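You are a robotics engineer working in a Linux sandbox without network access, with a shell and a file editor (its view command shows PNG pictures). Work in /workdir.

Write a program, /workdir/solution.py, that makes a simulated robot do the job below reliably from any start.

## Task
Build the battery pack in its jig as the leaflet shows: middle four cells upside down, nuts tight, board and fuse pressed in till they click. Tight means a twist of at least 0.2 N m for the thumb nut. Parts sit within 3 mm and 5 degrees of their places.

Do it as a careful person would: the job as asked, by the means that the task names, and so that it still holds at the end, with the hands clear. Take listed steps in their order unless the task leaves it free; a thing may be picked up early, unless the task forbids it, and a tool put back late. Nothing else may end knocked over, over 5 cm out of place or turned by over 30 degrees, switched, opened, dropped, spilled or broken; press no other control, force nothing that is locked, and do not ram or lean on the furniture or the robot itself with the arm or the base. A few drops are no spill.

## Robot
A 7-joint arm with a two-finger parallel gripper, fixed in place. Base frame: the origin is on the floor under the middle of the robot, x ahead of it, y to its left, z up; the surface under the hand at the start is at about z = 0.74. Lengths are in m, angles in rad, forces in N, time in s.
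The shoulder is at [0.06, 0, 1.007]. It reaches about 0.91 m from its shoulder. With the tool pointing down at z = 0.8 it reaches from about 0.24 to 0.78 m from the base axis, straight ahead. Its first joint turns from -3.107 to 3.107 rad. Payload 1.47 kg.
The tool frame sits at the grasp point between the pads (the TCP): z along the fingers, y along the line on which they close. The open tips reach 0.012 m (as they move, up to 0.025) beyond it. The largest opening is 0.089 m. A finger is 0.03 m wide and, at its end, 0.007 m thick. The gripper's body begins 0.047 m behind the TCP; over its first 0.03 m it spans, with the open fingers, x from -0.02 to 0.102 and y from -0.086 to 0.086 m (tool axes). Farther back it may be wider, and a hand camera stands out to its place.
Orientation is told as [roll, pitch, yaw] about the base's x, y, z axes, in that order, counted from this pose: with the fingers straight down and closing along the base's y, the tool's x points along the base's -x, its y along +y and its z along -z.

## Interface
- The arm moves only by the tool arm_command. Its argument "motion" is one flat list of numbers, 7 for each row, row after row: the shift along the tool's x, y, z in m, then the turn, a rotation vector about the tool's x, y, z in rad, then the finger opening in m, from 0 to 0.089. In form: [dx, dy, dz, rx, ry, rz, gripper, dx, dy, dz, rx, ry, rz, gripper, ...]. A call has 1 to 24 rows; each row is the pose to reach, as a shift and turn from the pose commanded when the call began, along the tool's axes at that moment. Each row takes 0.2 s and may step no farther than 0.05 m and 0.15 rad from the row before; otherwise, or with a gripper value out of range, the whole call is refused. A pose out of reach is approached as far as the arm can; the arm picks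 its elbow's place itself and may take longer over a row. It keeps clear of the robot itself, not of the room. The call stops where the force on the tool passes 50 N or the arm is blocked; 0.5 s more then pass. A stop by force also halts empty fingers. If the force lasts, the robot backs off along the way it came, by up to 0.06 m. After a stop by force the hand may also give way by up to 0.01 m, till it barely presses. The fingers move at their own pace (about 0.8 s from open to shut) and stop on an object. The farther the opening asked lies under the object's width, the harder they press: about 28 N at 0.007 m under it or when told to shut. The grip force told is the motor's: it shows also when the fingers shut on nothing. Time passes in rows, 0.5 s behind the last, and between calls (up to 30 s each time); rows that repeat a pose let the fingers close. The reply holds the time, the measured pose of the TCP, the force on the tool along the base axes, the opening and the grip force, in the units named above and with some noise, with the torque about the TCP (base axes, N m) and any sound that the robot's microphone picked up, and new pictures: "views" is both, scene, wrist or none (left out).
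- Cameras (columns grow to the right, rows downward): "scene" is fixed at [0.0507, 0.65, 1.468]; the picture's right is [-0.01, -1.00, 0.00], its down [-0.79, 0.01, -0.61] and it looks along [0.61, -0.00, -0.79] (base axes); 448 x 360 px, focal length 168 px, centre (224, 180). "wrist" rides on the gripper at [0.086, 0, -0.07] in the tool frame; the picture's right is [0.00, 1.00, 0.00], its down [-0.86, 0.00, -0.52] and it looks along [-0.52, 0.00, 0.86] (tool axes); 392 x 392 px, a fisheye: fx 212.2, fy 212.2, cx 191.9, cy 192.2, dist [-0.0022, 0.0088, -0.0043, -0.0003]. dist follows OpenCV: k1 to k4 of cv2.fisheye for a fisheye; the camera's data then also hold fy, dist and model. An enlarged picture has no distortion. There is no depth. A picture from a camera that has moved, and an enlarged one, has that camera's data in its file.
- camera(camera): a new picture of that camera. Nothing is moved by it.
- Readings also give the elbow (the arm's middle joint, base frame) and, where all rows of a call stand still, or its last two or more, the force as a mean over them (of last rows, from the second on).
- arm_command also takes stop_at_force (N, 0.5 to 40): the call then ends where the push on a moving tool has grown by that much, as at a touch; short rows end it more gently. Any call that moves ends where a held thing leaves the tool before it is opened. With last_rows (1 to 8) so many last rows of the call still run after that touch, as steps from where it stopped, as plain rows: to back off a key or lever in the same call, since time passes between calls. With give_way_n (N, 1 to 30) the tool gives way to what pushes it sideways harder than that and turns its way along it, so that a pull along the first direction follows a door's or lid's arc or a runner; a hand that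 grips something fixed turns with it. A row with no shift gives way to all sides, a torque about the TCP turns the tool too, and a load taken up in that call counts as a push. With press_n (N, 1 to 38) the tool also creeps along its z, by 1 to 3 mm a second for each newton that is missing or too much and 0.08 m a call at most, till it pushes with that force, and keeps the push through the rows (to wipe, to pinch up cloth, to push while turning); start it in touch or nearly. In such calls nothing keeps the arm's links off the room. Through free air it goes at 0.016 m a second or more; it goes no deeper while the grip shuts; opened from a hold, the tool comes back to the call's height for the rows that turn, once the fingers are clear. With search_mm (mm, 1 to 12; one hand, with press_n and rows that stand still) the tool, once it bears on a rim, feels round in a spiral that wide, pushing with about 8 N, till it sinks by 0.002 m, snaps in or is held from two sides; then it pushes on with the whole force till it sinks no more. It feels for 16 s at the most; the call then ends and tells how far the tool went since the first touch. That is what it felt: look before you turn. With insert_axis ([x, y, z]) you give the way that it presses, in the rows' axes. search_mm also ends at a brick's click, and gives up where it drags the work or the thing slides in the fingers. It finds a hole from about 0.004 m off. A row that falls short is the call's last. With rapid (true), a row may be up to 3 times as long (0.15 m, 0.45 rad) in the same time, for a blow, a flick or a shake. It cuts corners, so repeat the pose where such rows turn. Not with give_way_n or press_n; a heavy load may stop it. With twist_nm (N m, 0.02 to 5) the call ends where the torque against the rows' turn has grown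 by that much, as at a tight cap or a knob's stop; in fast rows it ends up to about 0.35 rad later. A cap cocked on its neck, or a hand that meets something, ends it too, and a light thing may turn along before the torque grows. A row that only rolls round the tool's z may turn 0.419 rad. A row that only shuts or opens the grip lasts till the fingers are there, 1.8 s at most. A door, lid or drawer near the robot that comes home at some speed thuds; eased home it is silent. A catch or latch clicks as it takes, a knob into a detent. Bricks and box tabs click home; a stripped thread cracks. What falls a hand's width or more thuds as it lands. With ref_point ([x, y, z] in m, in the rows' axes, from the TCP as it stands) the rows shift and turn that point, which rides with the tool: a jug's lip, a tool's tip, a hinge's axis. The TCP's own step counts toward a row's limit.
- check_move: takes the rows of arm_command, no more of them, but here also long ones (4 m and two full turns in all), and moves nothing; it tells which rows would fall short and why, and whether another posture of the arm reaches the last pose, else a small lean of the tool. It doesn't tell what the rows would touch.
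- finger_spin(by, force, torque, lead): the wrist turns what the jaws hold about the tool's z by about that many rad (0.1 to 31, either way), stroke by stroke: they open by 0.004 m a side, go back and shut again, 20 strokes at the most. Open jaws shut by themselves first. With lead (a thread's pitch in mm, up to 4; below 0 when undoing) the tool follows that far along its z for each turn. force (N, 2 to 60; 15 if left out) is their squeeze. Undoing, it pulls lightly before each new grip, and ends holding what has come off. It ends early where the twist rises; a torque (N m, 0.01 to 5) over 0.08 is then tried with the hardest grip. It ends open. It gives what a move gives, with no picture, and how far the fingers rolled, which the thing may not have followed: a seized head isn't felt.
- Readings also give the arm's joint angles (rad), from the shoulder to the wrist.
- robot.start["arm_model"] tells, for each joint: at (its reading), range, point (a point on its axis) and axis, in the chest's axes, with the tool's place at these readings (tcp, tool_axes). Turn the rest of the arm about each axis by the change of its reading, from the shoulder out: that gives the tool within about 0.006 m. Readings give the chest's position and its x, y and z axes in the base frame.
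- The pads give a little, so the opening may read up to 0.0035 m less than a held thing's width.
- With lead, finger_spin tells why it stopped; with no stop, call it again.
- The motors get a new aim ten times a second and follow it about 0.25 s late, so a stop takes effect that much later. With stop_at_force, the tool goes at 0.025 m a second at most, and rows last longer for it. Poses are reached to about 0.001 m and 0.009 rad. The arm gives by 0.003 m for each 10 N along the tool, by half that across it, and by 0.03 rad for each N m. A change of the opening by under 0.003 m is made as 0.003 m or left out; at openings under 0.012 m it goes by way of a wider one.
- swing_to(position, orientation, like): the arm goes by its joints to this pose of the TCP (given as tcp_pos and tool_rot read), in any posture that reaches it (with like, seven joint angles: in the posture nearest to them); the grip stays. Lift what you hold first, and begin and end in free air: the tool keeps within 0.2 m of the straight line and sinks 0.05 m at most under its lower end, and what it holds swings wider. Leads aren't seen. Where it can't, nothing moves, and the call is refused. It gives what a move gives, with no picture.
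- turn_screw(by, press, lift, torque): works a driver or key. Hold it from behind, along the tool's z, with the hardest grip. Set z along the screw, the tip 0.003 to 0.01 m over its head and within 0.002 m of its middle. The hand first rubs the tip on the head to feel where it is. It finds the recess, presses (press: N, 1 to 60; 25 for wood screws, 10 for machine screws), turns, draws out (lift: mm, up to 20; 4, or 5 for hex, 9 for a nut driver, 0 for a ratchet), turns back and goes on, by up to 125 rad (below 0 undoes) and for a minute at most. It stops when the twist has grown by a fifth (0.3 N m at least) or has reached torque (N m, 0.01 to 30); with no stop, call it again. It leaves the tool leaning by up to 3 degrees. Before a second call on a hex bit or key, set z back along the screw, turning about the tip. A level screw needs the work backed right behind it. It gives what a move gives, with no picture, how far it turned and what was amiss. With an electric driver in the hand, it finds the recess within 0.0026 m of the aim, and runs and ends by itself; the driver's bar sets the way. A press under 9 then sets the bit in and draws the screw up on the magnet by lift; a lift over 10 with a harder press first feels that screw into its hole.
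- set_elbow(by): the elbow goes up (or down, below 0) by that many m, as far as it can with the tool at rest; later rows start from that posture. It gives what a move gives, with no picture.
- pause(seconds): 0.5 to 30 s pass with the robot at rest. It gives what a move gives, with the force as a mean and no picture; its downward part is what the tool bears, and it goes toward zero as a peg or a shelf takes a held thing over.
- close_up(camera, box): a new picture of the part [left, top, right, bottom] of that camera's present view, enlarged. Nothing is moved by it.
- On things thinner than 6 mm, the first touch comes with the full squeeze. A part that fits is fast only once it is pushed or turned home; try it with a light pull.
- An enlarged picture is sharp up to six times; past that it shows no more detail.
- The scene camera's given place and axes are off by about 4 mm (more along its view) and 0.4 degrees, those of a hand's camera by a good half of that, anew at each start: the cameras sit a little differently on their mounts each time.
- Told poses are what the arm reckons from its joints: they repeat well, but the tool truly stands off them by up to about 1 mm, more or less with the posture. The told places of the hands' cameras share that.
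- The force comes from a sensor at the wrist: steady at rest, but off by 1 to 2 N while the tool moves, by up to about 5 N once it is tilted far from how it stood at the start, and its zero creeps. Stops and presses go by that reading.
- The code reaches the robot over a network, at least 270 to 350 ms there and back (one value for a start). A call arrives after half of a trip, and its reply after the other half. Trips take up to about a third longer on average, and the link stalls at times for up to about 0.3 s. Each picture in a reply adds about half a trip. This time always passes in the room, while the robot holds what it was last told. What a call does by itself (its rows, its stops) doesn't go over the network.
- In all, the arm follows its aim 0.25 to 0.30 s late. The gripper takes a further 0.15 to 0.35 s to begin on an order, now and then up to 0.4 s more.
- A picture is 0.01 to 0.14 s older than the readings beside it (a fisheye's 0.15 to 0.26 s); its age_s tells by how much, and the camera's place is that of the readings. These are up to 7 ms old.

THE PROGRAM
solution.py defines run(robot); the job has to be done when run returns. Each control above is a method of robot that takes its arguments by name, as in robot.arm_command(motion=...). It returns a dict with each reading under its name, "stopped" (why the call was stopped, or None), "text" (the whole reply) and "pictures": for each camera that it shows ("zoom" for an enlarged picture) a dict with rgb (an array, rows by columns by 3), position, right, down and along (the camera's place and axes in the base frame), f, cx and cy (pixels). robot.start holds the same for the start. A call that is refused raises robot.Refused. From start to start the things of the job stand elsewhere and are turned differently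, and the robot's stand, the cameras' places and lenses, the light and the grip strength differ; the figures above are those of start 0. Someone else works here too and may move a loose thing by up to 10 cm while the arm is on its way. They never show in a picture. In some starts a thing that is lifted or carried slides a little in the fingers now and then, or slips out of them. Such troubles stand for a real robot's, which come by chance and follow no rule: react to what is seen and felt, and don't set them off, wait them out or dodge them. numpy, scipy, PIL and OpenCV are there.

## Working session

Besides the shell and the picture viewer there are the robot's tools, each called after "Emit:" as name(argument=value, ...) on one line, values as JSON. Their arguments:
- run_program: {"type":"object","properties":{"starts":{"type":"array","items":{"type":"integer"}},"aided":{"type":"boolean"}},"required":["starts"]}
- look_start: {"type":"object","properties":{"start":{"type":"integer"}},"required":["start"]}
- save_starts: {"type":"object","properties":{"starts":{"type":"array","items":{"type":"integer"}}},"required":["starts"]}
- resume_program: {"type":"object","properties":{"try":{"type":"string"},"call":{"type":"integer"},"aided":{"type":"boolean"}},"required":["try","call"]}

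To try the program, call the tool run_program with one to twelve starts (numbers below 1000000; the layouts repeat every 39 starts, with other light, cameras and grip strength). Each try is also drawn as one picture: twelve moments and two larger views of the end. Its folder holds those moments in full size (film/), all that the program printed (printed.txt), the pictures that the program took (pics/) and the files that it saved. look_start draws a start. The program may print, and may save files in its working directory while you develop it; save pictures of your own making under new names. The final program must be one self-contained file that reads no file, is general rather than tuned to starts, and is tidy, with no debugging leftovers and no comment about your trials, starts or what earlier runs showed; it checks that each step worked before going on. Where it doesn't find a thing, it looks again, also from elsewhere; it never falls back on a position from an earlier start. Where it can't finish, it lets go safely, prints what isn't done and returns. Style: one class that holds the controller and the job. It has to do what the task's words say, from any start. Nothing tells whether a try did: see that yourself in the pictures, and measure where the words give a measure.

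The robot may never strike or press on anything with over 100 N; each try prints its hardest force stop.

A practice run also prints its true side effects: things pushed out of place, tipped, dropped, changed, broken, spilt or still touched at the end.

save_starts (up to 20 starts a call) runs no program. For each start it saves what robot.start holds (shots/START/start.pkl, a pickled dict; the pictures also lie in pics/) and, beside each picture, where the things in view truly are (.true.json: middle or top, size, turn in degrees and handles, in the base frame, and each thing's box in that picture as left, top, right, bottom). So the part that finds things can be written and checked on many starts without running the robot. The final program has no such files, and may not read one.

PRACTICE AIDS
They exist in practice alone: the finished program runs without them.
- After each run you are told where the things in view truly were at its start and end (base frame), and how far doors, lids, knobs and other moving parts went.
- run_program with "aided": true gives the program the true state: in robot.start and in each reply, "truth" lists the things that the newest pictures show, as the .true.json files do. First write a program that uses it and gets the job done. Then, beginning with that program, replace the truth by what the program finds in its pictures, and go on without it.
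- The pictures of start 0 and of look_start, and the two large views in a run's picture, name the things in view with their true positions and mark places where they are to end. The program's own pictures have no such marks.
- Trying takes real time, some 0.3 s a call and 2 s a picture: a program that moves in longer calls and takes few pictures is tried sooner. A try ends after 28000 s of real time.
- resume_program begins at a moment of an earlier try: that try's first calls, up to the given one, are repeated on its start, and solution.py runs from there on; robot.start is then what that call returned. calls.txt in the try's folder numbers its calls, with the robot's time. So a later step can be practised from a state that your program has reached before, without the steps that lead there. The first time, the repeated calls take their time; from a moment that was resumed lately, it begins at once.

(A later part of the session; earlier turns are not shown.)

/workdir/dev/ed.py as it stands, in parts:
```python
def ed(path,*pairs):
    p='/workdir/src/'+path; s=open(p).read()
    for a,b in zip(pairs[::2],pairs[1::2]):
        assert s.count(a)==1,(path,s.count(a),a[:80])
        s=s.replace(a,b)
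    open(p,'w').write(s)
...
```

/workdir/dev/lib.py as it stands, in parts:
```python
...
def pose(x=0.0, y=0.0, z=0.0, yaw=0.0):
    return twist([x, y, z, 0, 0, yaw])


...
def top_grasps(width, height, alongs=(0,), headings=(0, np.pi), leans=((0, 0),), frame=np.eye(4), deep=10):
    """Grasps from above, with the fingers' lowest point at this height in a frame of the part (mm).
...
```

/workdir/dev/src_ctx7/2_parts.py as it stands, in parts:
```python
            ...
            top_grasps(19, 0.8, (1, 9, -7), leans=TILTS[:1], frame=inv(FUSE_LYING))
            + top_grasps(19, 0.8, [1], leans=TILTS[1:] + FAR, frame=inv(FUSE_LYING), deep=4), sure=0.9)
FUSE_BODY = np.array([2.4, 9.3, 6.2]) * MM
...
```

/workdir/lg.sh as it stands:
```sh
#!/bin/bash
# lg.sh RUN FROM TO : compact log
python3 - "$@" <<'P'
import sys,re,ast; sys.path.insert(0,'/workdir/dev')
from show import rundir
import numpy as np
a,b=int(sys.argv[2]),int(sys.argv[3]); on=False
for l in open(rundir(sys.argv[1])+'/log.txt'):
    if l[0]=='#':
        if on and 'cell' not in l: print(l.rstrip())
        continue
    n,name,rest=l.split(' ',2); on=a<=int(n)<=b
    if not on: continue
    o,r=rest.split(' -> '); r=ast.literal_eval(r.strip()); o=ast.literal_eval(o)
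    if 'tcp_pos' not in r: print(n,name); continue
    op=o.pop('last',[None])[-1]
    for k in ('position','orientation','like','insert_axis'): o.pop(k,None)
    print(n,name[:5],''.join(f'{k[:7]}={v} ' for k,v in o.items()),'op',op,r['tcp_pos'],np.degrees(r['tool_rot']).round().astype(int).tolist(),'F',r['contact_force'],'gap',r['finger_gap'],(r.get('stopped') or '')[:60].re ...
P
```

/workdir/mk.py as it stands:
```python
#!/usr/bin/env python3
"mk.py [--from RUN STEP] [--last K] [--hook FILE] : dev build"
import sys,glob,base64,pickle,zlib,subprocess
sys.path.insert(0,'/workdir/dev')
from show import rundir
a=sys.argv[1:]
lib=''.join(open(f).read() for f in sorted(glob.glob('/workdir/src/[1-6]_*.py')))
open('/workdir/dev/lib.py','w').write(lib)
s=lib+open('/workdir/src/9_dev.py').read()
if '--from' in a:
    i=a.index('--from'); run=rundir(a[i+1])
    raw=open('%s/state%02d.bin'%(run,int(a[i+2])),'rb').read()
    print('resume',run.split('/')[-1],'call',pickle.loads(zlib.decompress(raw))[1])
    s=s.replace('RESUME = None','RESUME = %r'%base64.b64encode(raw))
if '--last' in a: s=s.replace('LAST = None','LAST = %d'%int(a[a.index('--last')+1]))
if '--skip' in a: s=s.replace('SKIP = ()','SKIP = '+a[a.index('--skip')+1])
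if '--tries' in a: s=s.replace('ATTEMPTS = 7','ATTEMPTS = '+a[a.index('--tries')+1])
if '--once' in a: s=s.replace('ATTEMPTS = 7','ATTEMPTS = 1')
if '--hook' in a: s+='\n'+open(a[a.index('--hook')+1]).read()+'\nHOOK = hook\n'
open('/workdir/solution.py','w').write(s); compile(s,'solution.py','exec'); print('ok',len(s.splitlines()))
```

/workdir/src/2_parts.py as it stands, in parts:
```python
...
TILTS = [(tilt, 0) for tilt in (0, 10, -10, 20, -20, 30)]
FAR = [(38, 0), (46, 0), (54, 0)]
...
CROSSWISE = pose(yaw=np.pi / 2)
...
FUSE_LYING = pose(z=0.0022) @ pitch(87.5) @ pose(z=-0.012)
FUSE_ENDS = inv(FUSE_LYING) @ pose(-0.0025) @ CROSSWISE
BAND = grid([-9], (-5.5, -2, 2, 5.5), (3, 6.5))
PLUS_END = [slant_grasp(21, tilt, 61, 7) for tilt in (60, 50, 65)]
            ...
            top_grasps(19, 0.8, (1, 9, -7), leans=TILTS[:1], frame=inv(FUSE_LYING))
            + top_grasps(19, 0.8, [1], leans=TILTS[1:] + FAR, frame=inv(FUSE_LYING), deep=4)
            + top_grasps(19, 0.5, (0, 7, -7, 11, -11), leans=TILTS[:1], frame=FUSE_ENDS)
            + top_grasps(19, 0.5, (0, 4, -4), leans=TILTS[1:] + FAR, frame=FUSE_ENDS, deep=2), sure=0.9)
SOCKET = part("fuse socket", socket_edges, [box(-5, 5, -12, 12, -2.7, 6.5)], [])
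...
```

View /workdir/pics/a.png

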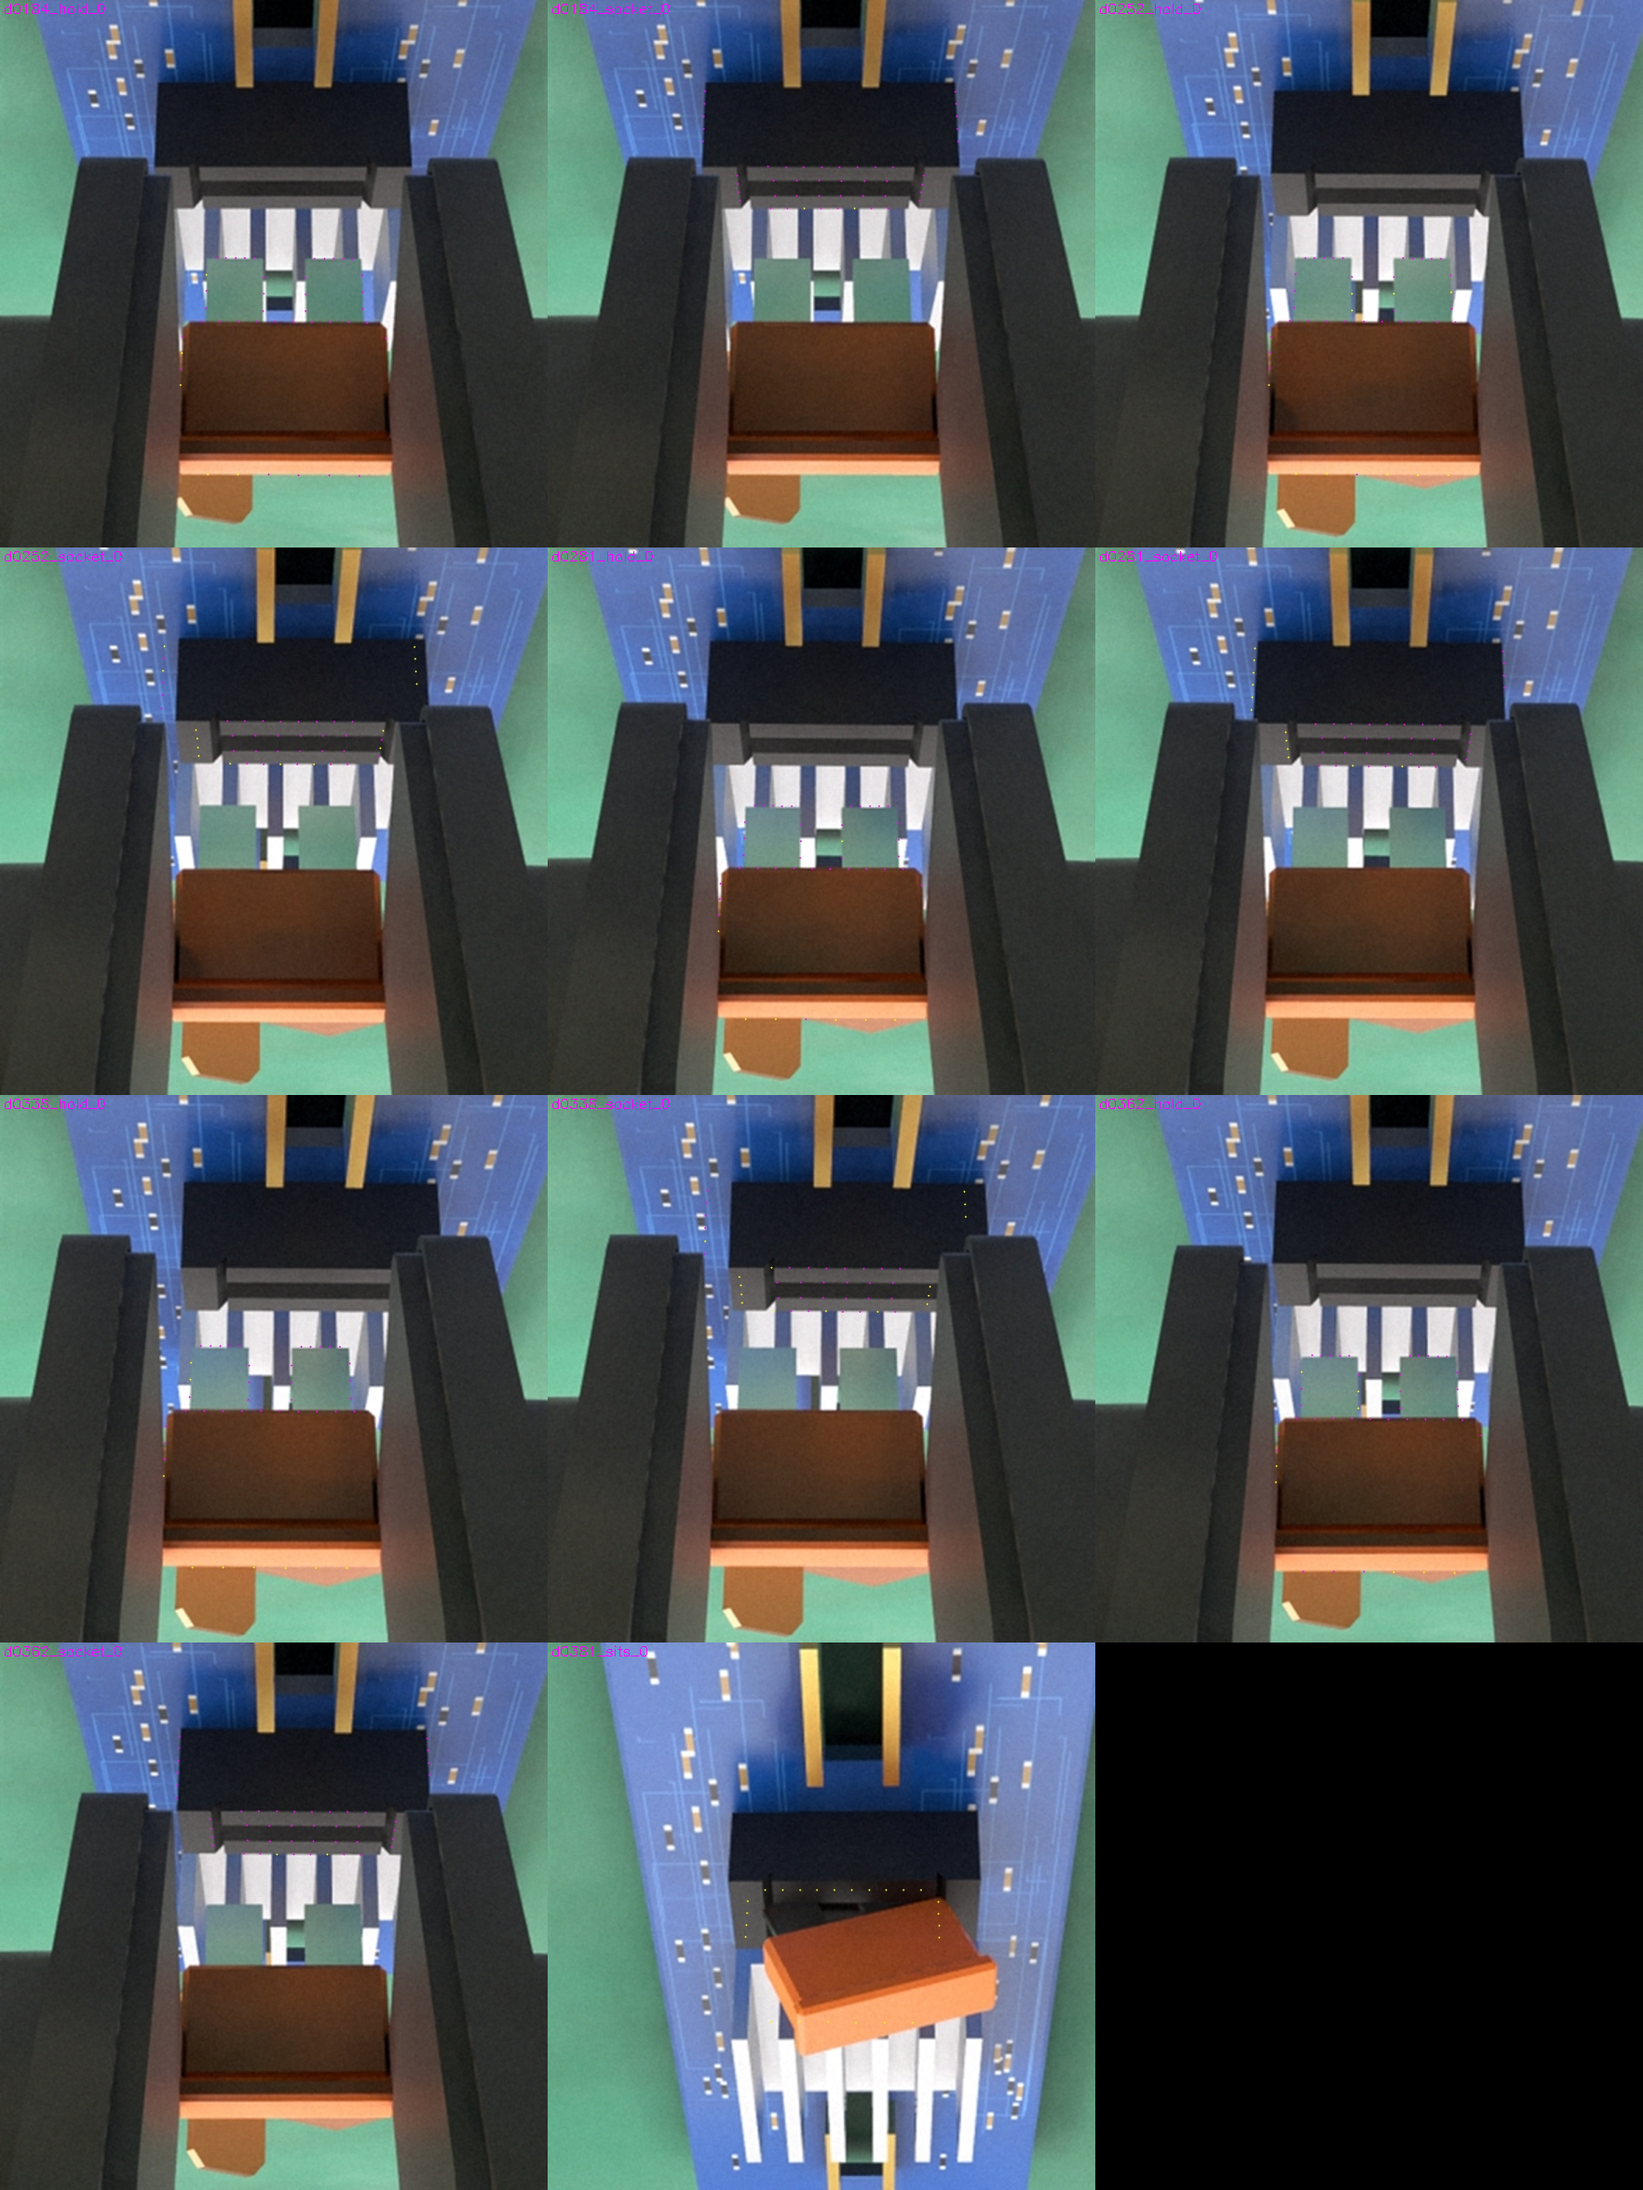

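```bash
cd /workdir && ls runs | tail -30; for r in runs/019* runs/020*; do echo "== $r"; grep -v "^  \[" $r/dbg.txt | cut -c1-130 | head -40; done | head -220
```

```text
016_start0
016_start11
016_start15
016_start4
016_start5
016_start7
017_start0
018_start1
018_start10
018_start12
018_start13
018_start2
018_start3
018_start6
018_start7
018_start8
018_start9
019_start0
019_start12
019_start2
019_start9
020_start12
020_start2
020_start9
021_start0
021_start12
021_start2
021_start3
021_start6
021_start9
== runs/019_start0
mount [ 0.85  0.62 -1.52  2.76  0.47 -1.74] own [0.45 0.2  0.17 0.14 0.27 0.06]
socket picture 50
socket picture 54
== runs/019_start12
mount [-1.44 -0.56  5.88 -0.59 -4.26  0.09] own [0.21 0.18 0.2  0.08 0.12 0.09]
  REFUSED 33 swing_to it found no way there; nothing moved
socket picture 51
socket picture 55
== runs/019_start2
mount [-2.14  1.69  0.78  1.1  -2.54  0.25] own [0.14 0.14 0.12 0.08 0.12 0.08]
socket picture 50
socket picture 54
  P -3.0 0 from [-2.9, -0.0] touch [-3.1, 0.1, 11.4] push [-2.4, -0.7, 11.5] [-1.3, 0.9, 4.3] False 101
  P -2.25 0 from [-2.2, 0.4] touch [-2.2, 0.3, 11.6] push [-1.3, -0.9, 11.3] [-1.5, 1.9, 5.4] False 110
  P -1.5 0 from [-1.7, -0.4] touch [-1.4, -0.4, 11.5] push [-1.3, -0.5, 11.4] [-0.8, 0.7, 5.3] False 122
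  P -0.75 0 from [-0.6, 0.2] touch [-0.7, 0.5, 11.5] push [-0.0, -0.3, 11.5] [-2.0, 1.9, 4.7] False 131
  P 0.0 0 from [0.1, 0.3] touch [0.7, -0.4, 11.6] push [0.9, -0.5, 11.5] [-1.2, 0.9, 4.1] False 137
  P 0.75 0 from [0.9, 0.1] touch [0.8, -0.5, 11.9] push [0.8, -0.6, 11.8] [-0.4, -0.3, 4.1] False 142
  P 1.5 0 from [1.4, -0.1] touch [1.1, -0.1, 11.6] push [2.3, -0.8, 11.3] [-1.8, 0.4, 4.7] False 151
  P 2.25 0 from [2.3, -0.2] touch [2.2, -0.3, 11.5] push [3.4, -1.6, 11.2] [-1.2, 0.9, 4.4] False 159
  P 3.0 0 from [3.2, -0.0] touch [3.2, 0.1, 11.4] push [3.2, -0.1, 11.3] [-0.7, 2.2, 5.6] False 167
  P 2.25 -3.0 from [2.1, -3.0] touch [2.2, -3.1, 11.5] push [2.5, -3.0, 11.5] [-0.9, 0.9, 3.8] False 175
  P 2.25 -2.0 from [2.3, -2.3] touch [2.2, -2.5, 11.8] push [2.6, -2.1, 11.7] [-1.0, 0.5, 4.4] False 182
  P 2.25 -1.0 from [2.0, -1.0] touch [1.8, -0.9, 11.6] push [2.0, -1.3, 11.5] [-2.5, 1.4, 3.8] False 189
  P 2.25 0.0 from [1.9, -0.1] touch [1.9, -0.3, 11.5] push [2.1, -0.5, 11.3] [-1.7, 1.4, 4.9] False 199
  P 2.25 1.0 from [2.1, 0.6] touch [2.1, 0.3, 11.7] push [2.3, 0.2, 11.5] [-1.7, 0.9, 4.6] False 209
  P 2.25 2.0 from [2.4, 2.2] touch [1.9, 1.9, 11.5] push [2.1, 2.0, 11.4] [-0.6, 1.2, 3.7] False 218
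  P 2.25 3.0 from [2.4, 2.8] touch [2.5, 2.8, 11.4] push [2.6, 2.6, 11.2] [-1.0, 1.1, 4.3] False 226
x [11.5 11.3 11.4 11.5 11.5 11.8 11.3 11.2 11.3] y [11.5 11.7 11.5 11.3 11.5 11.4 11.2]
search [ 0.4  0.6 11.3] False
sits False 240
== runs/019_start9
mount [ 1.48 -0.19 -3.73  0.81 -1.1   1.33] own [0.2  0.29 0.15 0.17 0.13 0.07]
socket picture 52
  P -3.0 0 from [-3.0, 0.2] touch [-3.0, 0.7, 6.6] push [-2.8, -0.1, 6.6] [0.6, -0.2, 4.2] False 95
  P -2.25 0 from [-2.5, 0.3] touch [-2.2, 0.5, 6.8] push [-2.2, 0.5, 6.8] [-0.2, -1.1, 4.3] False 102
  P -1.5 0 from [-1.4, 0.5] touch [-1.1, 0.4, 6.6] push [-1.1, -0.2, 6.5] [-0.5, -1.1, 4.1] False 109
  P -0.75 0 from [-0.6, 0.1] touch [-0.2, 0.7, 6.6] push [-0.2, 0.7, 6.6] [0.5, -1.3, 4.3] False 116
  P 0.0 0 from [0.2, 0.3] touch [0.5, 0.8, 6.5] push [0.1, 0.6, 5.7] [0.8, -0.6, 4.0] False 124
  P 0.75 0 from [1.2, 0.1] touch [1.5, 0.1, 6.6] push [1.2, 0.6, 6.5] [0.8, -1.4, 4.5] False 132
  P 1.5 0 from [1.9, 0.2] touch [1.9, 0.4, 6.7] push [1.2, 0.6, 6.6] [0.6, -0.4, 4.3] False 142
  P 2.25 0 from [2.2, -0.1] touch [2.6, 0.2, 6.2] push [2.0, 0.3, 6.1] [0.9, -0.4, 4.3] False 150
  P 3.0 0 from [2.9, 0.1] touch [2.9, 0.8, 6.3] push [2.9, 0.6, 6.3] [0.1, 0.5, 3.7] False 157
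  P 0.0 -3.0 from [-0.2, -2.7] touch [-0.3, -2.3, 6.2] push [-0.8, -2.2, 5.7] [0.6, -0.4, 3.7] False 163
  P 0.0 -2.0 from [-0.6, -2.1] touch [-0.6, -1.7, 6.2] push [-0.4, -2.1, 5.6] [-0.3, 0.1, 3.7] False 175
  P 0.0 -1.0 from [-0.2, -0.8] touch [-0.2, -0.6, 5.9] push [0.2, -0.4, 4.8] [0.7, -1.8, 5.7] False 185
  P 0.0 0.0 from [0.2, -0.3] touch [0.2, -0.0, 5.3] push [0.2, -0.0, 4.5] [0.3, 1.1, 3.7] False 190
  P 0.0 1.0 from [-0.2, 0.8] touch [0.4, 1.5, 5.5] push [0.5, 1.5, 5.4] [0.6, -2.0, 5.7] False 201
  P 0.0 2.0 from [0.1, 1.7] touch [0.4, 2.3, 5.8] push [-0.1, 2.5, 5.7] [0.6, -0.8, 4.0] False 207
  P 0.0 3.0 from [0.2, 2.9] touch [0.7, 3.5, 5.8] push [0.8, 3.5, 5.7] [0.8, -1.2, 4.3] False 212
x [6.6 6.8 6.5 6.6 5.7 6.5 6.6 6.1 6.3] y [5.7 5.6 4.8 4.5 5.4 5.7 5.7]
search [-3.9  0.1  1.1] False
sits False 224
== runs/020_start12
mount [-1.38 -0.45  5.7  -0.3  -4.53  0.38] own [0.16 0.11 0.22 0.07 0.09 0.08]
== runs/020_start2
mount [-2.25  1.88  0.41  1.21 -2.22  0.59] own [0.15 0.23 0.13 0.13 0.11 0.1 ]
  P -1.6 0 from [-1.2, 0.1] touch [-2.1, 0.4, 8.7] push [-2.0, 0.9, 7.2] [0.9, -0.8, 5.5] False 91
  P -0.8 0 from [-0.6, 0.1] touch [-0.6, 0.6, 8.0] push [-0.9, 0.5, 8.0] [0.7, -1.2, 5.0] False 99
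  P 0.0 0 from [0.2, 0.4] touch [0.2, 0.1, 7.9] push [0.3, 0.4, 7.9] [0.6, -1.2, 4.8] False 110
  P 0.8000000000000003 0 from [0.9, 0.1] touch [1.0, 0.1, 7.9] push [1.0, 0.1, 7.9] [0.4, -1.6, 4.6] False 121
  P 1.6 0 from [1.6, -0.1] touch [1.5, -0.2, 7.6] push [1.6, -0.1, 7.5] [0.4, -1.4, 4.9] False 128
  P -1.6 -2.4 from [-1.8, -2.9] touch [-1.3, -2.5, 7.5] push [-1.2, -2.3, 7.4] [0.0, -2.1, 5.8] False 0
  P -1.6 -1.5999999999999999 from [-1.7, -1.5] touch [-1.3, -1.4, 7.3] push [-1.2, -1.4, 7.3] [-0.1, -1.8, 6.0] False 0
  P -1.6 -0.7999999999999998 from [-1.4, -0.9] touch [-0.9, -0.5, 7.7] push [-1.2, -0.3, 6.9] [-0.1, -0.2, 4.6] False 0
  P -1.6 4.440892098500626e-16 from [-1.3, 0.1] touch [-1.4, 0.4, 7.6] push [-1.2, 0.7, 6.1] [0.5, -0.8, 4.6] False 165
  P -1.6 0.8000000000000003 from [-1.3, 0.8] touch [-0.9, 0.9, 7.1] push [-1.0, 1.1, 6.2] [0.9, -0.8, 5.1] False 0
  P -1.6 1.6 from [-2.1, 1.9] touch [-2.0, 2.0, 7.1] push [-1.8, 1.9, 7.0] [-0.2, -1.8, 5.4] False 0
  P -1.6 2.400000000000001 from [-1.8, 2.4] touch [-1.6, 2.4, 6.7] push [-1.5, 2.5, 6.6] [-0.3, -1.9, 5.0] False 0
  P -3.2 4.440892098500626e-16 from [-3.4, 0.1] touch [-3.0, 0.4, 6.6] push [-3.0, 0.4, 5.7] [0.3, -1.5, 7.2] False 0
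  P -2.4000000000000004 4.440892098500626e-16 from [-2.3, 0.2] touch [-2.2, -0.0, 6.7] push [-2.2, -0.0, 6.6] [0.7, -1.4, 4.6] Fal
  P -1.6 4.440892098500626e-16 from [-1.5, 0.2] touch [-1.5, 0.0, 6.5] push [-1.5, 0.1, 6.4] [0.5, -1.3, 4.9] False 217
  P -0.7999999999999998 4.440892098500626e-16 from [-0.5, -0.1] touch [-0.1, -0.2, 6.2] push [-0.1, -0.2, 6.2] [0.3, -1.3, 5.0] Fa
  P 0.0 4.440892098500626e-16 from [0.1, -0.0] touch [-0.1, -0.1, 5.6] push [0.2, 0.1, 5.5] [1.6, 0.2, 5.1] False 236
  F [0.2, 0.6, 4.0] [-0.3, -0.1, 3.0] False
  F [0.2, 0.7, 3.3] [0.6, -1.3, 6.4] False
  F [0.1, 0.5, 3.2] [0.4, -0.7, 9.0] False
  F [0.2, 0.5, 3.1] [0.8, -1.4, 11.6] False
  F [0.1, 0.0, 3.5] [-0.3, 0.3, 2.3] False 259
  sits False 263 [0. 0. 0.]
  T [-0.2, 0.3, -12.2] [-0.1, -1.6, 3.9] False
  T [-0.2, 0.3, -12.2] [-0.8, -2.2, 7.6] False
  T [-0.1, 0.3, -12.3] [-0.5, -2.1, 10.9] False
  T [-0.1, 0.3, -12.3] [-1.4, -2.6, 14.8] False
  T [-0.1, 0.2, -12.3] [-2.1, -3.5, 18.6] False
  T [-0.1, 0.0, -12.3] [-0.4, -1.9, 22.7] False
  T [-0.1, 0.0, -12.3] [-1.4, -2.2, 27.0] False
  T [-0.2, -0.1, -12.3] [-2.1, -3.0, 31.0] False
  T [-0.1, -0.2, -12.3] [-1.9, -4.0, 36.1] False
  T [-0.4, -0.3, -12.4] [-1.6, -2.9, 39.2] False
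sits False 309 [0. 0. 0.]
== runs/020_start9
mount [ 1.22 -0.22 -3.87  0.59  0.01  0.29] own [0.19 0.18 0.18 0.12 0.12 0.08]
  P -1.6 0 from [-1.6, 0.1] touch [-1.5, 0.2, 6.5] push [-1.4, 0.5, 6.5] [0.6, -1.7, 4.8] False 92
  P -0.8 0 from [-0.9, 0.3] touch [-0.6, 0.5, 6.7] push [-0.6, 0.6, 5.3] [0.4, -0.9, 4.9] False 103
  P 0.0 0 from [-0.2, 0.1] touch [-0.1, 0.2, 6.6] push [-0.0, 0.2, 6.6] [-0.3, -0.2, 4.6] False 114
  P 0.8000000000000003 0 from [1.0, 0.0] touch [1.2, 0.5, 6.2] push [1.3, 0.8, 6.2] [0.7, -1.6, 4.8] False 121
  P 1.6 0 from [1.8, 0.1] touch [2.1, 0.2, 6.2] push [1.5, 0.4, 6.1] [0.3, -1.5, 6.4] False 132
  P -0.8 -2.4 from [-0.8, -2.3] touch [-0.7, -2.0, 6.8] push [-0.6, -1.2, 5.2] [0.3, -1.2, 6.1] False 0
  P -0.8 -1.5999999999999999 from [-0.7, -1.2] touch [-0.5, -1.1, 6.0] push [-1.1, -1.0, 4.8] [0.1, -1.4, 5.2] False 0
  P -0.8 -0.7999999999999998 from [-0.8, -0.4] touch [-0.5, -0.7, 5.9] push [-0.5, -0.7, 5.9] [0.4, -1.9, 5.9] False 161
  P -0.8 4.440892098500626e-16 from [-0.6, 0.0] touch [-0.3, 0.4, 6.0] push [-0.3, 0.4, 5.9] [0.6, -1.0, 5.8] False 171
  P -0.8 0.8000000000000003 from [-0.9, 0.5] touch [-0.5, 1.2, 5.9] push [-0.5, 1.5, 5.8] [-0.1, -0.5, 4.7] False 180
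  P -0.8 1.6 from [-1.1, 1.8] touch [-0.8, 1.7, 5.9] push [-0.6, 1.9, 5.8] [0.6, -1.0, 5.6] False 0
  P -0.8 2.400000000000001 from [-0.6, 2.7] touch [-0.3, 2.7, 5.7] push [-0.3, 3.1, 5.7] [0.6, -1.2, 6.0] False 0
  P -2.4000000000000004 -1.5999999999999999 from [-2.5, -1.5] touch [-2.5, -0.9, 5.4] push [-2.4, -1.0, 4.7] [0.4, -1.9, 5.7] Fals
  P -1.6 -1.5999999999999999 from [-1.4, -1.8] touch [-1.0, -0.7, 5.9] push [-1.4, -0.7, 5.9] [1.1, -0.4, 5.6] False 0
  P -0.8 -1.5999999999999999 from [-0.8, -1.7] touch [-0.4, -1.6, 5.8] push [-0.7, -1.3, 5.8] [1.0, -1.8, 5.1] False 0
  P 2.220446049250313e-16 -1.5999999999999999 from [0.2, -1.5] touch [0.3, -1.8, 5.2] push [0.3, -1.3, 5.1] [0.8, -1.0, 5.9] False
  P 0.8 -1.5999999999999999 from [0.6, -1.3] touch [0.8, -1.2, 5.1] push [0.8, -1.2, 5.1] [0.9, -0.2, 4.6] False 0
  F [-2.1, -1.0, 4.8] [0.1, -0.3, 3.0] False
  F [-1.9, -1.0, 3.6] [0.7, -1.6, 6.1] False
  F [-2.0, -0.8, 3.6] [0.6, -1.3, 8.7] False
  F [-2.0, -0.8, 3.5] [0.3, -2.9, 11.7] False
  F [-1.9, -2.2, 4.3] [-0.1, 0.4, 1.6] False 268
  sits False 272 [0. 0. 0.]
  T [0.2, 0.2, -9.8] [-0.3, 0.4, 3.4] False
  T [0.4, 1.2, -10.0] [0.4, 0.3, 7.0] False
  T [0.4, 1.2, -10.1] [-0.2, -2.7, 11.8] False
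  T [0.4, 1.3, -10.2] [-0.7, -3.3, 15.8] False
  T [0.4, 1.2, -10.3] [-0.8, -2.2, 18.7] False
  T [0.4, 1.2, -10.3] [-0.4, -3.1, 22.9] False
  T [0.3, 1.2, -10.4] [-0.7, -3.8, 27.0] False
  T [0.3, 1.2, -10.4] [-1.2, -4.3, 31.0] False
  T [0.6, 1.2, -10.4] [-0.5, -3.7, 35.3] False
  T [0.5, 1.1, -10.4] [-1.1, -4.2, 40.0] False
sits False 312 [0. 0. 0.]
```

```bash
cd /workdir && ./lg.sh 21.12 183 197 | cut -c1-200; cat runs/021_start6/dbg.txt | cut -c1-200
```

```text
183 close_up
184 close_up
185 arm_c rows=6  op 0.011 [0.44, 0.1683, 0.786] [-1, -27, 120] F [-0.4, -0.3, -0.7] gap 0.0192  
186 arm_c stop_at=3 rows=4  op 0.011 [0.4403, 0.1683, 0.7844] [-1, -27, 120] F [-0.5, 0.1, 0.3] gap 0.0192 STOP 4: changed by as much a 
187 arm_c rows=1  op 0.011 [0.4402, 0.1682, 0.784] [-1, -28, 120] F [0.2, -0.3, 2.5] gap 0.0192  
188 arm_c rows=1  op 0.011 [0.4403, 0.1686, 0.7834] [-1, -27, 120] F [-1.2, -2.2, 5.5] gap 0.0192  
189 arm_c rows=1  op 0.011 [0.4403, 0.1685, 0.7831] [-1, -28, 120] F [-1.8, -1.3, 8.0] gap 0.0192  
190 arm_c rows=1  op 0.011 [0.4402, 0.1686, 0.7834] [-1, -27, 120] F [0.4, -0.4, 1.8] gap 0.0192  
191 arm_c rows=1  op 0.011 [0.4402, 0.1686, 0.7834] [-1, -27, 120] F [0.5, -0.2, 1.8] gap 0.0192  
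192 arm_c rows=1  op 0.011 [0.4402, 0.1686, 0.7839] [-1, -27, 120] F [-0.5, -0.1, 0.6] gap 0.0192  
193 arm_c rows=1  op 0.011 [0.44, 0.1687, 0.7866] [-1, -27, 120] F [-0.4, -0.2, -1.0] gap 0.0192  
194 arm_c rows=1  op 0.011 [0.4398, 0.1676, 0.7909] [-1, -27, 120] F [-0.5, -0.2, -0.9] gap 0.0192  
195 close_up
196 arm_c rows=6  op 0.011 [0.4396, 0.1683, 0.7862] [-1, -27, 120] F [-0.5, -0.3, -1.2] gap 0.0192  
197 arm_c rows=6  op 0.011 [0.4399, 0.1681, 0.7862] [-1, -27, 120] F [-0.5, -0.5, -0.9] gap 0.0192  
mount [ 0.93 -0.06  1.4  -1.67 -1.17 -1.04] own [0.17 0.04 0.09 0.03 0.11 0.08]
  [16] jig jig share 0.83 change [-1.  -0.5  1.3] [0.  0.  0.1] at [0.431  0.3464 0.7918]
   tumbled 37 [[0.403, -0.712, 0.575, 0.617], [0.903, 0.41, -0.125, -0.048], [-0.147, 0.57, 0.808, 0.752]] 0.00028154737803860936
  [49] hold tumbled fuse share 0.00 change [0. 0. 0.] [ 0.  0. -0.] at [0.4595 0.1003 0.8089]
   tumbled 65 [[-0.375, -0.926, -0.042, 0.455], [-0.927, 0.373, 0.043, 0.102], [-0.025, 0.055, -0.998, 0.746]] 0.0002783886654765694
```

```bash
cd /workdir && for s in 2 3 7 9 10 12; do echo "=== $s"; awk '/== step 21/,0' runs/018_start$s/dbg.txt | cut -c1-150 | head -34; done
```

```text
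=== 2
== step 21 fuse call 699 t 1533.2 cpu 66
   insert fuse drop 0.0 probe 0 0 short 0.0043
   push 12 [0.3994 0.38   0.8714] [-0.5 -1.   9.6] False
   push 23 [0.3998 0.3794 0.8667] [ 0.3 -3.  20.1] False
   push 34 [0.3998 0.3795 0.8663] [-1.8 -3.  32.1] False
   push 45 [0.3997 0.3796 0.8662] [-0.2 -1.8 42.3] False
  [758] sits fuse share 0.08 change [-0.  0.  0.] [0. 0. 0.] at [0.3812 0.3973 0.85  ] | vs short copper [-15.8  16.3  16. ] tilt 0
fuse: the fuse didn't stay in the pack
  REFUSED 784 swing_to it found no way there; nothing moved
  REFUSED 785 swing_to it found no way there; nothing moved
  REFUSED 786 swing_to it found no way there; nothing moved
  REFUSED 787 swing_to it found no way there; nothing moved
  REFUSED 788 swing_to it found no way there; nothing moved
  REFUSED 789 swing_to it found no way there; nothing moved
  REFUSED 790 swing_to it found no way there; nothing moved
  REFUSED 791 swing_to it found no way there; nothing moved
fuse: no fuse is to be seen
   tumbled 826 [[1.0, 0.0, 0.0, 0.525], [0.0, 1.0, 0.0, 0.297], [0.0, 0.0, 1.0, 0.749]] inf
   tumbled 836 [[1.0, 0.0, 0.0, 0.525], [0.0, 1.0, 0.0, 0.297], [0.0, 0.0, 1.0, 0.749]] inf
fuse: no fuse is to be seen
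fuse: no fuse is to be seen
fuse: no fuse is to be seen
== end call 945 t 1941.0 cpu 140
   cells 0
=== 3
== step 21 fuse call 540 t 1322.3 cpu 53
  REFUSED 583 swing_to it found no way there; nothing moved
   insert fuse drop 0.0 probe 0 0 short 0.0032
   push 12 [0.5041 0.3449 0.8718] [-0.1 -1.1 11.3] False
  [599] arm_command [0.5038, 0.3451, 0.8686] F [-0.1, -2.4, 11.5] gap 0.0192 {'heard': 'snap'}
   push 23 [0.5039 0.3452 0.8684] [-0.6 -3.  21.5] True
   push 34 [0.504  0.3455 0.8669] [ 0.2 -2.4 32.6] True
  [619] sits fuse share 1.00 change [-0.1  0.8  0.1] [0. 0. 0.] at [0.4867 0.3616 0.8499] | vs short copper [-15.3  16.6  15.9] tilt 0
  [620] sits fuse share 0.96 change [ 0.2 -0.1 -0.1] [-0.  0.  0.] at [0.4869 0.3614 0.8499] | vs short copper [-15.1  16.4  15.9] tilt 0
== end call 620 t 1445.7 cpu 57
   cells 0
=== 7
== step 21 fuse call 515 t 1335.7 cpu 50
  [542] hold fuse share 0.81 change [-1.7 -0.3  2.1] [ 0.3 -1.8  0.1] at [0.284  0.3173 0.8003]
   insert fuse drop 0.0 probe 0 0 short 0.0037
   push 12 [0.3989 0.3795 0.8714] [-1.5 -0.5  9.7] False
  [577] arm_command [0.3987, 0.3797, 0.8668] F [-1.5, -0.6, 15.7] gap 0.0192 {'heard': 'snap'}
   push 23 [0.3988 0.3797 0.8667] [-2.5 -2.4 20.9] True
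   push 34 [0.3988 0.3799 0.8663] [-2.2 -2.  31.9] True
  [595] sits fuse share 1.00 change [0.1 0.5 0.1] [-0.  0. -0.] at [0.3814 0.3962 0.8495] | vs short copper [-14.6  16.2  15.5] tilt 0
  [596] sits fuse share 1.00 change [-0.  0. -0.] [0. 0. 0.] at [0.3814 0.3962 0.8495] | vs short copper [-14.6  16.2  15.5] tilt 0
== end call 596 t 1461.2 cpu 54
   cells 0
=== 9
== step 21 fuse call 517 t 1336.8 cpu 53
   insert fuse drop 0.0 probe 0 0 short 0.0044
   push 12 [0.4682 0.3091 0.8715] [-1.  -1.4  9.6] False
   push 23 [0.4689 0.3082 0.8663] [-1.5 -2.8 19.9] False
   push 34 [0.4688 0.3083 0.8661] [-1.2 -3.1 31.2] False
   push 45 [0.4688 0.3083 0.8659] [-2.1 -2.9 42.8] False
  [575] sits fuse share 0.88 change [-0.2  0.6  4.7] [3.5 1.1 0.5] at [0.4502 0.327  0.8537] | vs short copper [-16.8  15.   19.7] tilt 0
   push 12 [0.452  0.328  0.8872] [-1.  -0.2  9. ] False
   push 23 [0.4535 0.33   0.8853] [-2.  -1.4 21.5] False
   push 34 [0.4536 0.3301 0.8851] [-3.6 -2.9 31.7] False
  [595] arm_command [0.4532, 0.3296, 0.8828] F [-1.9, -1.2, 1.5] gap 0.0 {'stopped': 'stopped in row 1: the force on the tool passed its limit at 50 N
   push 45 [0.4535 0.3297 0.8816] [-4.6 -3.2 42.8] True
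  [620] sits fuse share 0.96 change [ 0.8  0.4 -4.7] [-3.5 -1.1 -0.5] at [0.4508 0.3279 0.849 ] | vs short copper [-16.2  15.9  15. ] tilt 0
== end call 620 t 1466.7 cpu 55
   cells 0
=== 10
== step 21 fuse call 560 t 1448.2 cpu 59
   insert fuse drop 0.0 probe 0 0 short 0.0034
   push 12 [0.5396 0.381  0.8704] [-1.7 -2.4  8.6] False
  [620] arm_command [0.5394, 0.3809, 0.8678] F [-1.0, -3.7, 8.4] gap 0.0192 {'heard': 'snap'}
   push 23 [0.5395 0.381  0.8676] [-1.5 -4.  19.1] True
   push 34 [0.5394 0.3814 0.8666] [-1.8 -4.3 30.7] True
  [645] sits fuse share 0.79 change [-0.2  0.4  0.1] [0. 0. 0.] at [0.523  0.3967 0.8499] | vs short copper [-15.   15.7  15.9] tilt 0
  [646] sits fuse share 0.88 change [-0.1  0.  -0. ] [ 0.  0. -0.] at [0.5229 0.3967 0.8499] | vs short copper [-15.1  15.7  15.9] tilt 0
== end call 646 t 1571.3 cpu 62
   cells 0
=== 12
== step 21 fuse call 581 t 1443.0 cpu 67
  [616] hold fuse share 0.86 change [ 0.4  0.5 -2.1] [-1.1  3.5 -0.2] at [0.4866 0.3615 0.8653]
   insert fuse drop 0.0 probe 0 0 short 0.0047
   insert fuse drop 0.0 probe 1.4 0 short 0.0045
   insert fuse drop 0.0 probe -1.4 0 short 0.004
   insert fuse drop 0.0 probe 0 1.4 short 0.004
   push 12 [0.5044 0.345  0.8705] [-1.1 -0.8 10. ] False
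   push 23 [0.5043 0.3445 0.8666] [-2.2 -3.6 21. ] False
   push 34 [0.5041 0.3446 0.8662] [-1.2 -2.7 32.1] False
   push 45 [0.504  0.3446 0.8661] [-1.5 -3.3 42.5] False
  [699] sits fuse share 0.83 change [-1.2  1.4  0.4] [ 0.  -0.   0.1] at [0.4853 0.3634 0.8506] | vs short copper [-16.7  17.4  16.6] tilt 0
   push 12 [0.4859 0.3644 0.885 ] [-1.5 -1.2 10.7] False
  [708] arm_command [0.4859, 0.3642, 0.8834] F [-2.1, -1.1, 12.6] gap 0.0 {'heard': 'snap'}
   push 23 [0.4855 0.364  0.8829] [-2.1 -2.2 22.1] True
   push 34 [0.4856 0.3642 0.8827] [-2.6 -2.  34. ] True
  [730] sits fuse share 1.00 change [ 2.1 -0.9 -0.4] [-0.   0.  -0.3] at [0.4875 0.3625 0.8502] | vs short copper [-14.5  16.5  16.2] tilt 0
== end call 730 t 1653.4 cpu 70
   cells 0
```

```bash
cd /workdir && cat > dev/e.py <<'EOF'
from ed import *
ed('2_parts.py', '''FUSE_ENDS = inv(FUSE_LYING) @ pose(-0.0025) @ CROSSWISE
''', '',
'''frame=inv(FUSE_LYING), deep=4)
            + top_grasps(19, 0.5, (0, 7, -7, 11, -11), leans=TILTS[:1], frame=FUSE_ENDS)
            + top_grasps(19, 0.5, (0, 4, -4), leans=TILTS[1:] + FAR, frame=FUSE_ENDS, deep=2), sure=0.9)''',
'''frame=inv(FUSE_LYING), deep=4), sure=0.9)''')
EOF
cat dev/ed.py; cd dev && python3 e.py && cd .. && ./mk.py --from 18.2 21
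```

```text
def ed(path,*pairs):
    p='/workdir/src/'+path; s=open(p).read()
    for a,b in zip(pairs[::2],pairs[1::2]):
        assert s.count(a)==1,(path,s.count(a),a[:80])
        s=s.replace(a,b)
    open(p,'w').write(s)
def rep(path,start,end,new):
    "replace from start up to (not including) end"
    p='/workdir/src/'+path; s=open(p).read()
    assert s.count(start)==1,(path,s.count(start),start)
    a=s.index(start); b=s.index(end,a+1) if end else len(s)
    open(p,'w').write(s[:a]+new+s[b:])
resume 018_start2 call 699
ok 1974
```

Emit:
resume_program(try="018_start2", call=699, aided=true)

```text
start 2: the program ran to its end; ended at 2610 s after 752 calls; force stops 0; side effects: none; picture: runs/022_start2/film.png
truly, at the start (base frame, m): round cell middle [0.099, 0.587, 0.779], turned -116.0 degrees; round cell middle [0.128, 0.557, 0.779], turned -69.0 degrees; round cell middle [0.157, 0.526, 0.779], turned -22.0 degrees; round cell middle [0.186, 0.496, 0.779], turned -115.0 degrees; round cell middle [0.13, 0.616, 0.779], turned -68.0 degrees; round cell middle [0.159, 0.586, 0.779], turned -21.0 degrees; round cell middle [0.188, 0.555, 0.779], turned -114.0 degrees; round cell middle [0.217, 0.525, 0.779], turned -67.0 degrees; round cell middle [0.219, 0.734, 0.775], turned -152.0 degrees; round cell middle [0.189, 0.615, 0.779], turned -113.0 degrees; round cell middle [0.218, 0.584, 0.779], turned -66.0 degrees; round cell middle [0.247, 0.554, 0.779], turned -19.0 degrees; upper cell holder middle [0.482, 0.062, 0.747], turned -30.0 degrees; long copper strip middle [0.256, 0.298, 0.75], turned 121.0 degrees; short copper strip middle [0.395, 0.484, 0.75], turned 51.0 degrees; clamp lid middle [0.53, 0.177, 0.76], turned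 -45.0 degrees
truly, at the end (base frame, m): upper cell holder middle [0.361, 0.418, 0.819], turned -45.0 degrees; long copper strip middle [0.344, 0.435, 0.834], turned -45.0 degrees; short copper strip middle [0.397, 0.382, 0.834], turned 135.0 degrees; clamp lid middle [0.36, 0.418, 0.829], turned -45.0 degrees; thumb nut middle [0.293, 0.485, 0.839], turned 23.0 degrees; thumb nut middle [0.428, 0.35, 0.839], turned -125.0 degrees; fused circuit board middle [0.369, 0.409, 0.841], turned -45.0 degrees; flat fuse middle [0.389, 0.392, 0.847], turned 135.0 degrees; lower cell holder middle [0.36, 0.417, 0.794], turned -45.0 degrees; leaflet middle [0.546, 0.601, 0.873], turned -40.0 degrees; lid rest middle [0.552, 0.156, 0.749], turned -45.0 degrees; twelve-well cell stand middle [0.173, 0.571, 0.751], turned -46.0 degrees
[811] fuse: the fuse doesn't go in
[933] fuse: the fuse doesn't go in
[1058] fuse: the fuse doesn't go in
[1186] fuse: the fuse doesn't go in
[1306] fuse: the fuse doesn't go in
[1445] fuse: the fuse doesn't go in
[1447] fuse: there is no free spot for the fuse
[1451] == end call 1451 t 2609.5 cpu 21
```

```bash
cd /workdir; cut -c1-150 runs/022_start2/dbg.txt | head -70; grep "socket\|hold" runs/022_start2/fits.txt | head -20 | cut -c1-150; ls runs/022_start2 | grep socket | head -12
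```

```text
== step 21 fuse call 699 t 0 cpu 1
   plug 0 settled [-0.17  0.25  8.13]
   plug 0 felt [-0.38 -0.11  6.53] [-0.5 -0.2  1.2]
   plug 0 borne [-0.54  0.1   6.28]
   plug 0 settled [-0.14  0.1   9.34]
   plug 0 felt [ 0.2  -0.04  6.49] [-0.3  0.5  1. ]
   plug 0 borne [ 0.25 -0.11  6.67]
   plug 0.8 settled [0.78 0.2  8.5 ]
   plug 0.8 felt [ 0.64 -0.53  7.2 ] [-0.1  0.   1.4]
   plug 0.8 borne [ 0.5  -0.51  6.4 ]
   plug -0.8 settled [-0.61 -0.25  8.83]
   plug -0.8 felt [-0.99 -0.79  6.9 ] [ 0.  -0.7  0.6]
   plug -0.8 borne [-1.43 -0.18  6.95]
   plug 0 settled [-0.05 -0.12  7.54]
   plug 0 felt [-0.16 -0.57  6.87] [-0.4  0.1  1.2]
   plug 0 borne [-0.24 -0.83  6.01]
   plug 1.6 settled [ 1.54 -0.29  7.57]
   plug 1.6 felt [ 1.48 -0.78  6.57] [0.  0.2 1.1]
   plug 1.6 borne [ 1.51 -0.65  5.59]
   plug -1.6 settled [-1.72 -0.12  7.94]
   plug -1.6 felt [-1.86 -0.41  6.54] [0.  0.2 0.3]
   plug -1.6 borne [-2.01  0.06  6.68]
fuse: the fuse doesn't go in
   plug 0 settled [-0.11  0.09  8.75]
   plug 0 felt [ 0.52 -0.33  7.  ] [-0.2  0.3  1.2]
   plug 0 borne [ 0.31 -0.54  6.3 ]
   plug 0 settled [-0.1  -0.15  8.08]
   plug 0 felt [-0.03 -0.22  6.78] [ 0.1 -0.2  1. ]
   plug 0 borne [-0.16 -0.54  6.05]
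   plug 0.8 settled [ 0.8  -0.09  7.56]
   plug 0.8 felt [0.98 0.3  6.64] [ 0.   0.1 -0.5]
   plug 0.8 borne [ 1.02 -0.45  5.78]
   plug -0.8 settled [-0.99 -0.1   8.6 ]
   plug -0.8 felt [-1.34 -0.17  6.6 ] [-0.4 -0.2  0.8]
   plug -0.8 borne [-1.41 -0.38  6.9 ]
   plug 0 settled [-0.1   0.32  7.84]
   plug 0 felt [ 0.29 -0.39  6.67] [-0.2  0.5  1.1]
   plug 0 borne [ 0.22 -0.71  6.07]
   plug 1.6 settled [ 1.36 -0.04  7.8 ]
   plug 1.6 felt [ 1.23 -0.25  7.  ] [-0.2  0.7  0. ]
   plug 1.6 borne [ 1.26 -1.13  5.92]
   plug -1.6 settled [-1.33 -0.24  8.96]
   plug -1.6 felt [-1.61 -0.66  6.56] [-0.1  0.1  0.8]
   plug -1.6 borne [-2.04  0.01  6.47]
fuse: the fuse doesn't go in
   plug 0 settled [ 0.03 -0.19  8.16]
   plug 0 felt [ 0.24 -0.69  7.46] [-0.2  0.3  1. ]
   plug 0 borne [ 0.51 -0.31  6.7 ]
   plug 0 settled [ 0.2  -0.03  8.26]
   plug 0 felt [ 0.16 -0.39  7.09] [ 0.1 -0.2  0.7]
   plug 0 borne [ 0.24 -0.94  6.48]
   plug 0.8 settled [ 0.93 -0.09  9.31]
   plug 0.8 felt [0.44 0.12 7.61] [0.  0.1 1. ]
   plug 0.8 borne [ 0.28 -0.52  6.56]
   plug -0.8 settled [-0.85 -0.09  7.99]
   plug -0.8 felt [-0.92 -0.58  6.79] [-0.6  0.2  0.8]
   plug -0.8 borne [-0.78 -0.73  6.19]
   plug 0 settled [ 0.06 -0.07  8.88]
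   plug 0 felt [-0.36 -0.21  8.38] [ 0.1 -0.3 -0.1]
   plug 0 borne [-0.49 -0.7   6.85]
   plug 1.6 settled [ 1.84 -0.15  8.26]
   plug 1.6 felt [ 1.96 -0.01  7.51] [-0.1  0.2  0.8]
   plug 1.6 borne [ 1.97 -0.68  6.41]
   plug -1.6 settled [-1.24  0.16  8.66]
   plug -1.6 felt [-1.66 -0.19  6.76] [0.2 0.1 0.4]
   plug -1.6 borne [-1.88 -0.3   6.72]
fuse: the fuse doesn't go in
   plug 0 settled [ 0.12 -0.36  8.62]
   plug 0 felt [ 0.43 -0.64  6.84] [0.2 0.4 0.6]
   plug 0 borne [ 0.48 -0.93  5.99]
  [711] hold fuse share 0.91 change [-0.4 -0.2 -0.4] [ 0.  -0.1  0. ] at [0.3815 0.3969 0.8647]
  [712] hold fuse share 0.91 change [ 0.  -0.1 -0. ] [ 0. -0.  0.] at [0.3816 0.3969 0.8648]
  [712] socket fuse socket share 0.95 change [0.2 0.1 0.2] [-0.  0.  0.] at [0.3809 0.3974 0.8426] | vs short copper [-16.1  15.4   8.6] tilt 0
  [726] hold fuse share 0.83 change [0.1 0.  1.2] [-0.3 -5.8  0. ] at [0.3814 0.3972 0.8645]
  [726] socket fuse socket share 0.95 change [ 0.3 -0.1  0.3] [-0.  0. -0.] at [0.381  0.3975 0.8427] | vs short copper [-16.   15.5   8.7] tilt 0
  [739] hold fuse share 0.76 change [-0.3  0.  -0.2] [-0.  -0.1 -0. ] at [0.3815 0.3975 0.8645]
  [739] socket fuse socket share 0.95 change [ 0.2 -0.2  0.3] [-0. -0.  0.] at [0.3811 0.3975 0.8427] | vs short copper [-15.9  15.5   8.7] tilt 0
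  [752] hold fuse share 0.65 change [-0.1 -0.  -0. ] [ 0. -0. -0.] at [0.3817 0.3973 0.8642]
  [752] socket fuse socket share 0.95 change [0.2 0.  0.3] [-0. -0.  0.] at [0.381  0.3974 0.8427] | vs short copper [-16.   15.4   8.7] tilt 0
  [762] hold fuse share 0.80 change [-0.2 -0.   1. ] [-0.2 -4.   0. ] at [0.3809 0.3976 0.8638]
  [762] socket fuse socket share 0.95 change [ 0.3 -0.1  0.4] [-0. -0.  0.] at [0.381  0.3975 0.8428] | vs short copper [-16.   15.5   8.8] tilt 0
  [782] hold fuse share 0.80 change [-0.2 -0.   1.7] [-0.  -4.4  0. ] at [0.3809 0.3972 0.8626]
  [782] socket fuse socket share 0.95 change [ 0.3 -0.3  0.2] [-0.  0.  0.] at [0.3811 0.3977 0.8426] | vs short copper [-15.9  15.7   8.6] tilt 0
  [799] hold fuse share 0.89 change [-0.  0. -0.] [ 0.  0. -0.] at [0.3815 0.3974 0.8632]
  [799] socket fuse socket share 0.95 change [ 0.4 -0.2  0.2] [-0. -0.  0.] at [0.3811 0.3977 0.8427] | vs short copper [-15.9  15.7   8.7] tilt 0
  [813] hold fuse share 0.85 change [0.  0.  0.1] [-0. -0. -0.] at [0.3823 0.3969 0.8839]
  [818] hold fuse share 0.96 change [0. 0. 0.] [-0. -0. -0.] at [0.2821 0.3171 0.8028]
  [838] hold fuse share 0.74 change [-0.4  0.1 -0.5] [-0.  -0.1  0. ] at [0.3812 0.3962 0.8645]
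  [839] hold fuse share 0.87 change [-0.  -0.  -0.1] [-0. -0.  0.] at [0.3813 0.3962 0.8648]
  [839] socket fuse socket share 0.96 change [0.4 0.1 0.1] [-0.  0.  0.] at [0.3808 0.3975 0.8425] | vs short copper [-16.2  15.5   8.5] tilt 0
d0712_socket_0.jpg
d0726_socket_0.jpg
d0739_socket_0.jpg
d0752_socket_0.jpg
d0762_socket_0.jpg
d0782_socket_0.jpg
d0799_socket_0.jpg
d0839_socket_0.jpg
d0853_socket_0.jpg
d0866_socket_0.jpg
d0880_socket_0.jpg
d0891_socket_0.jpg
```

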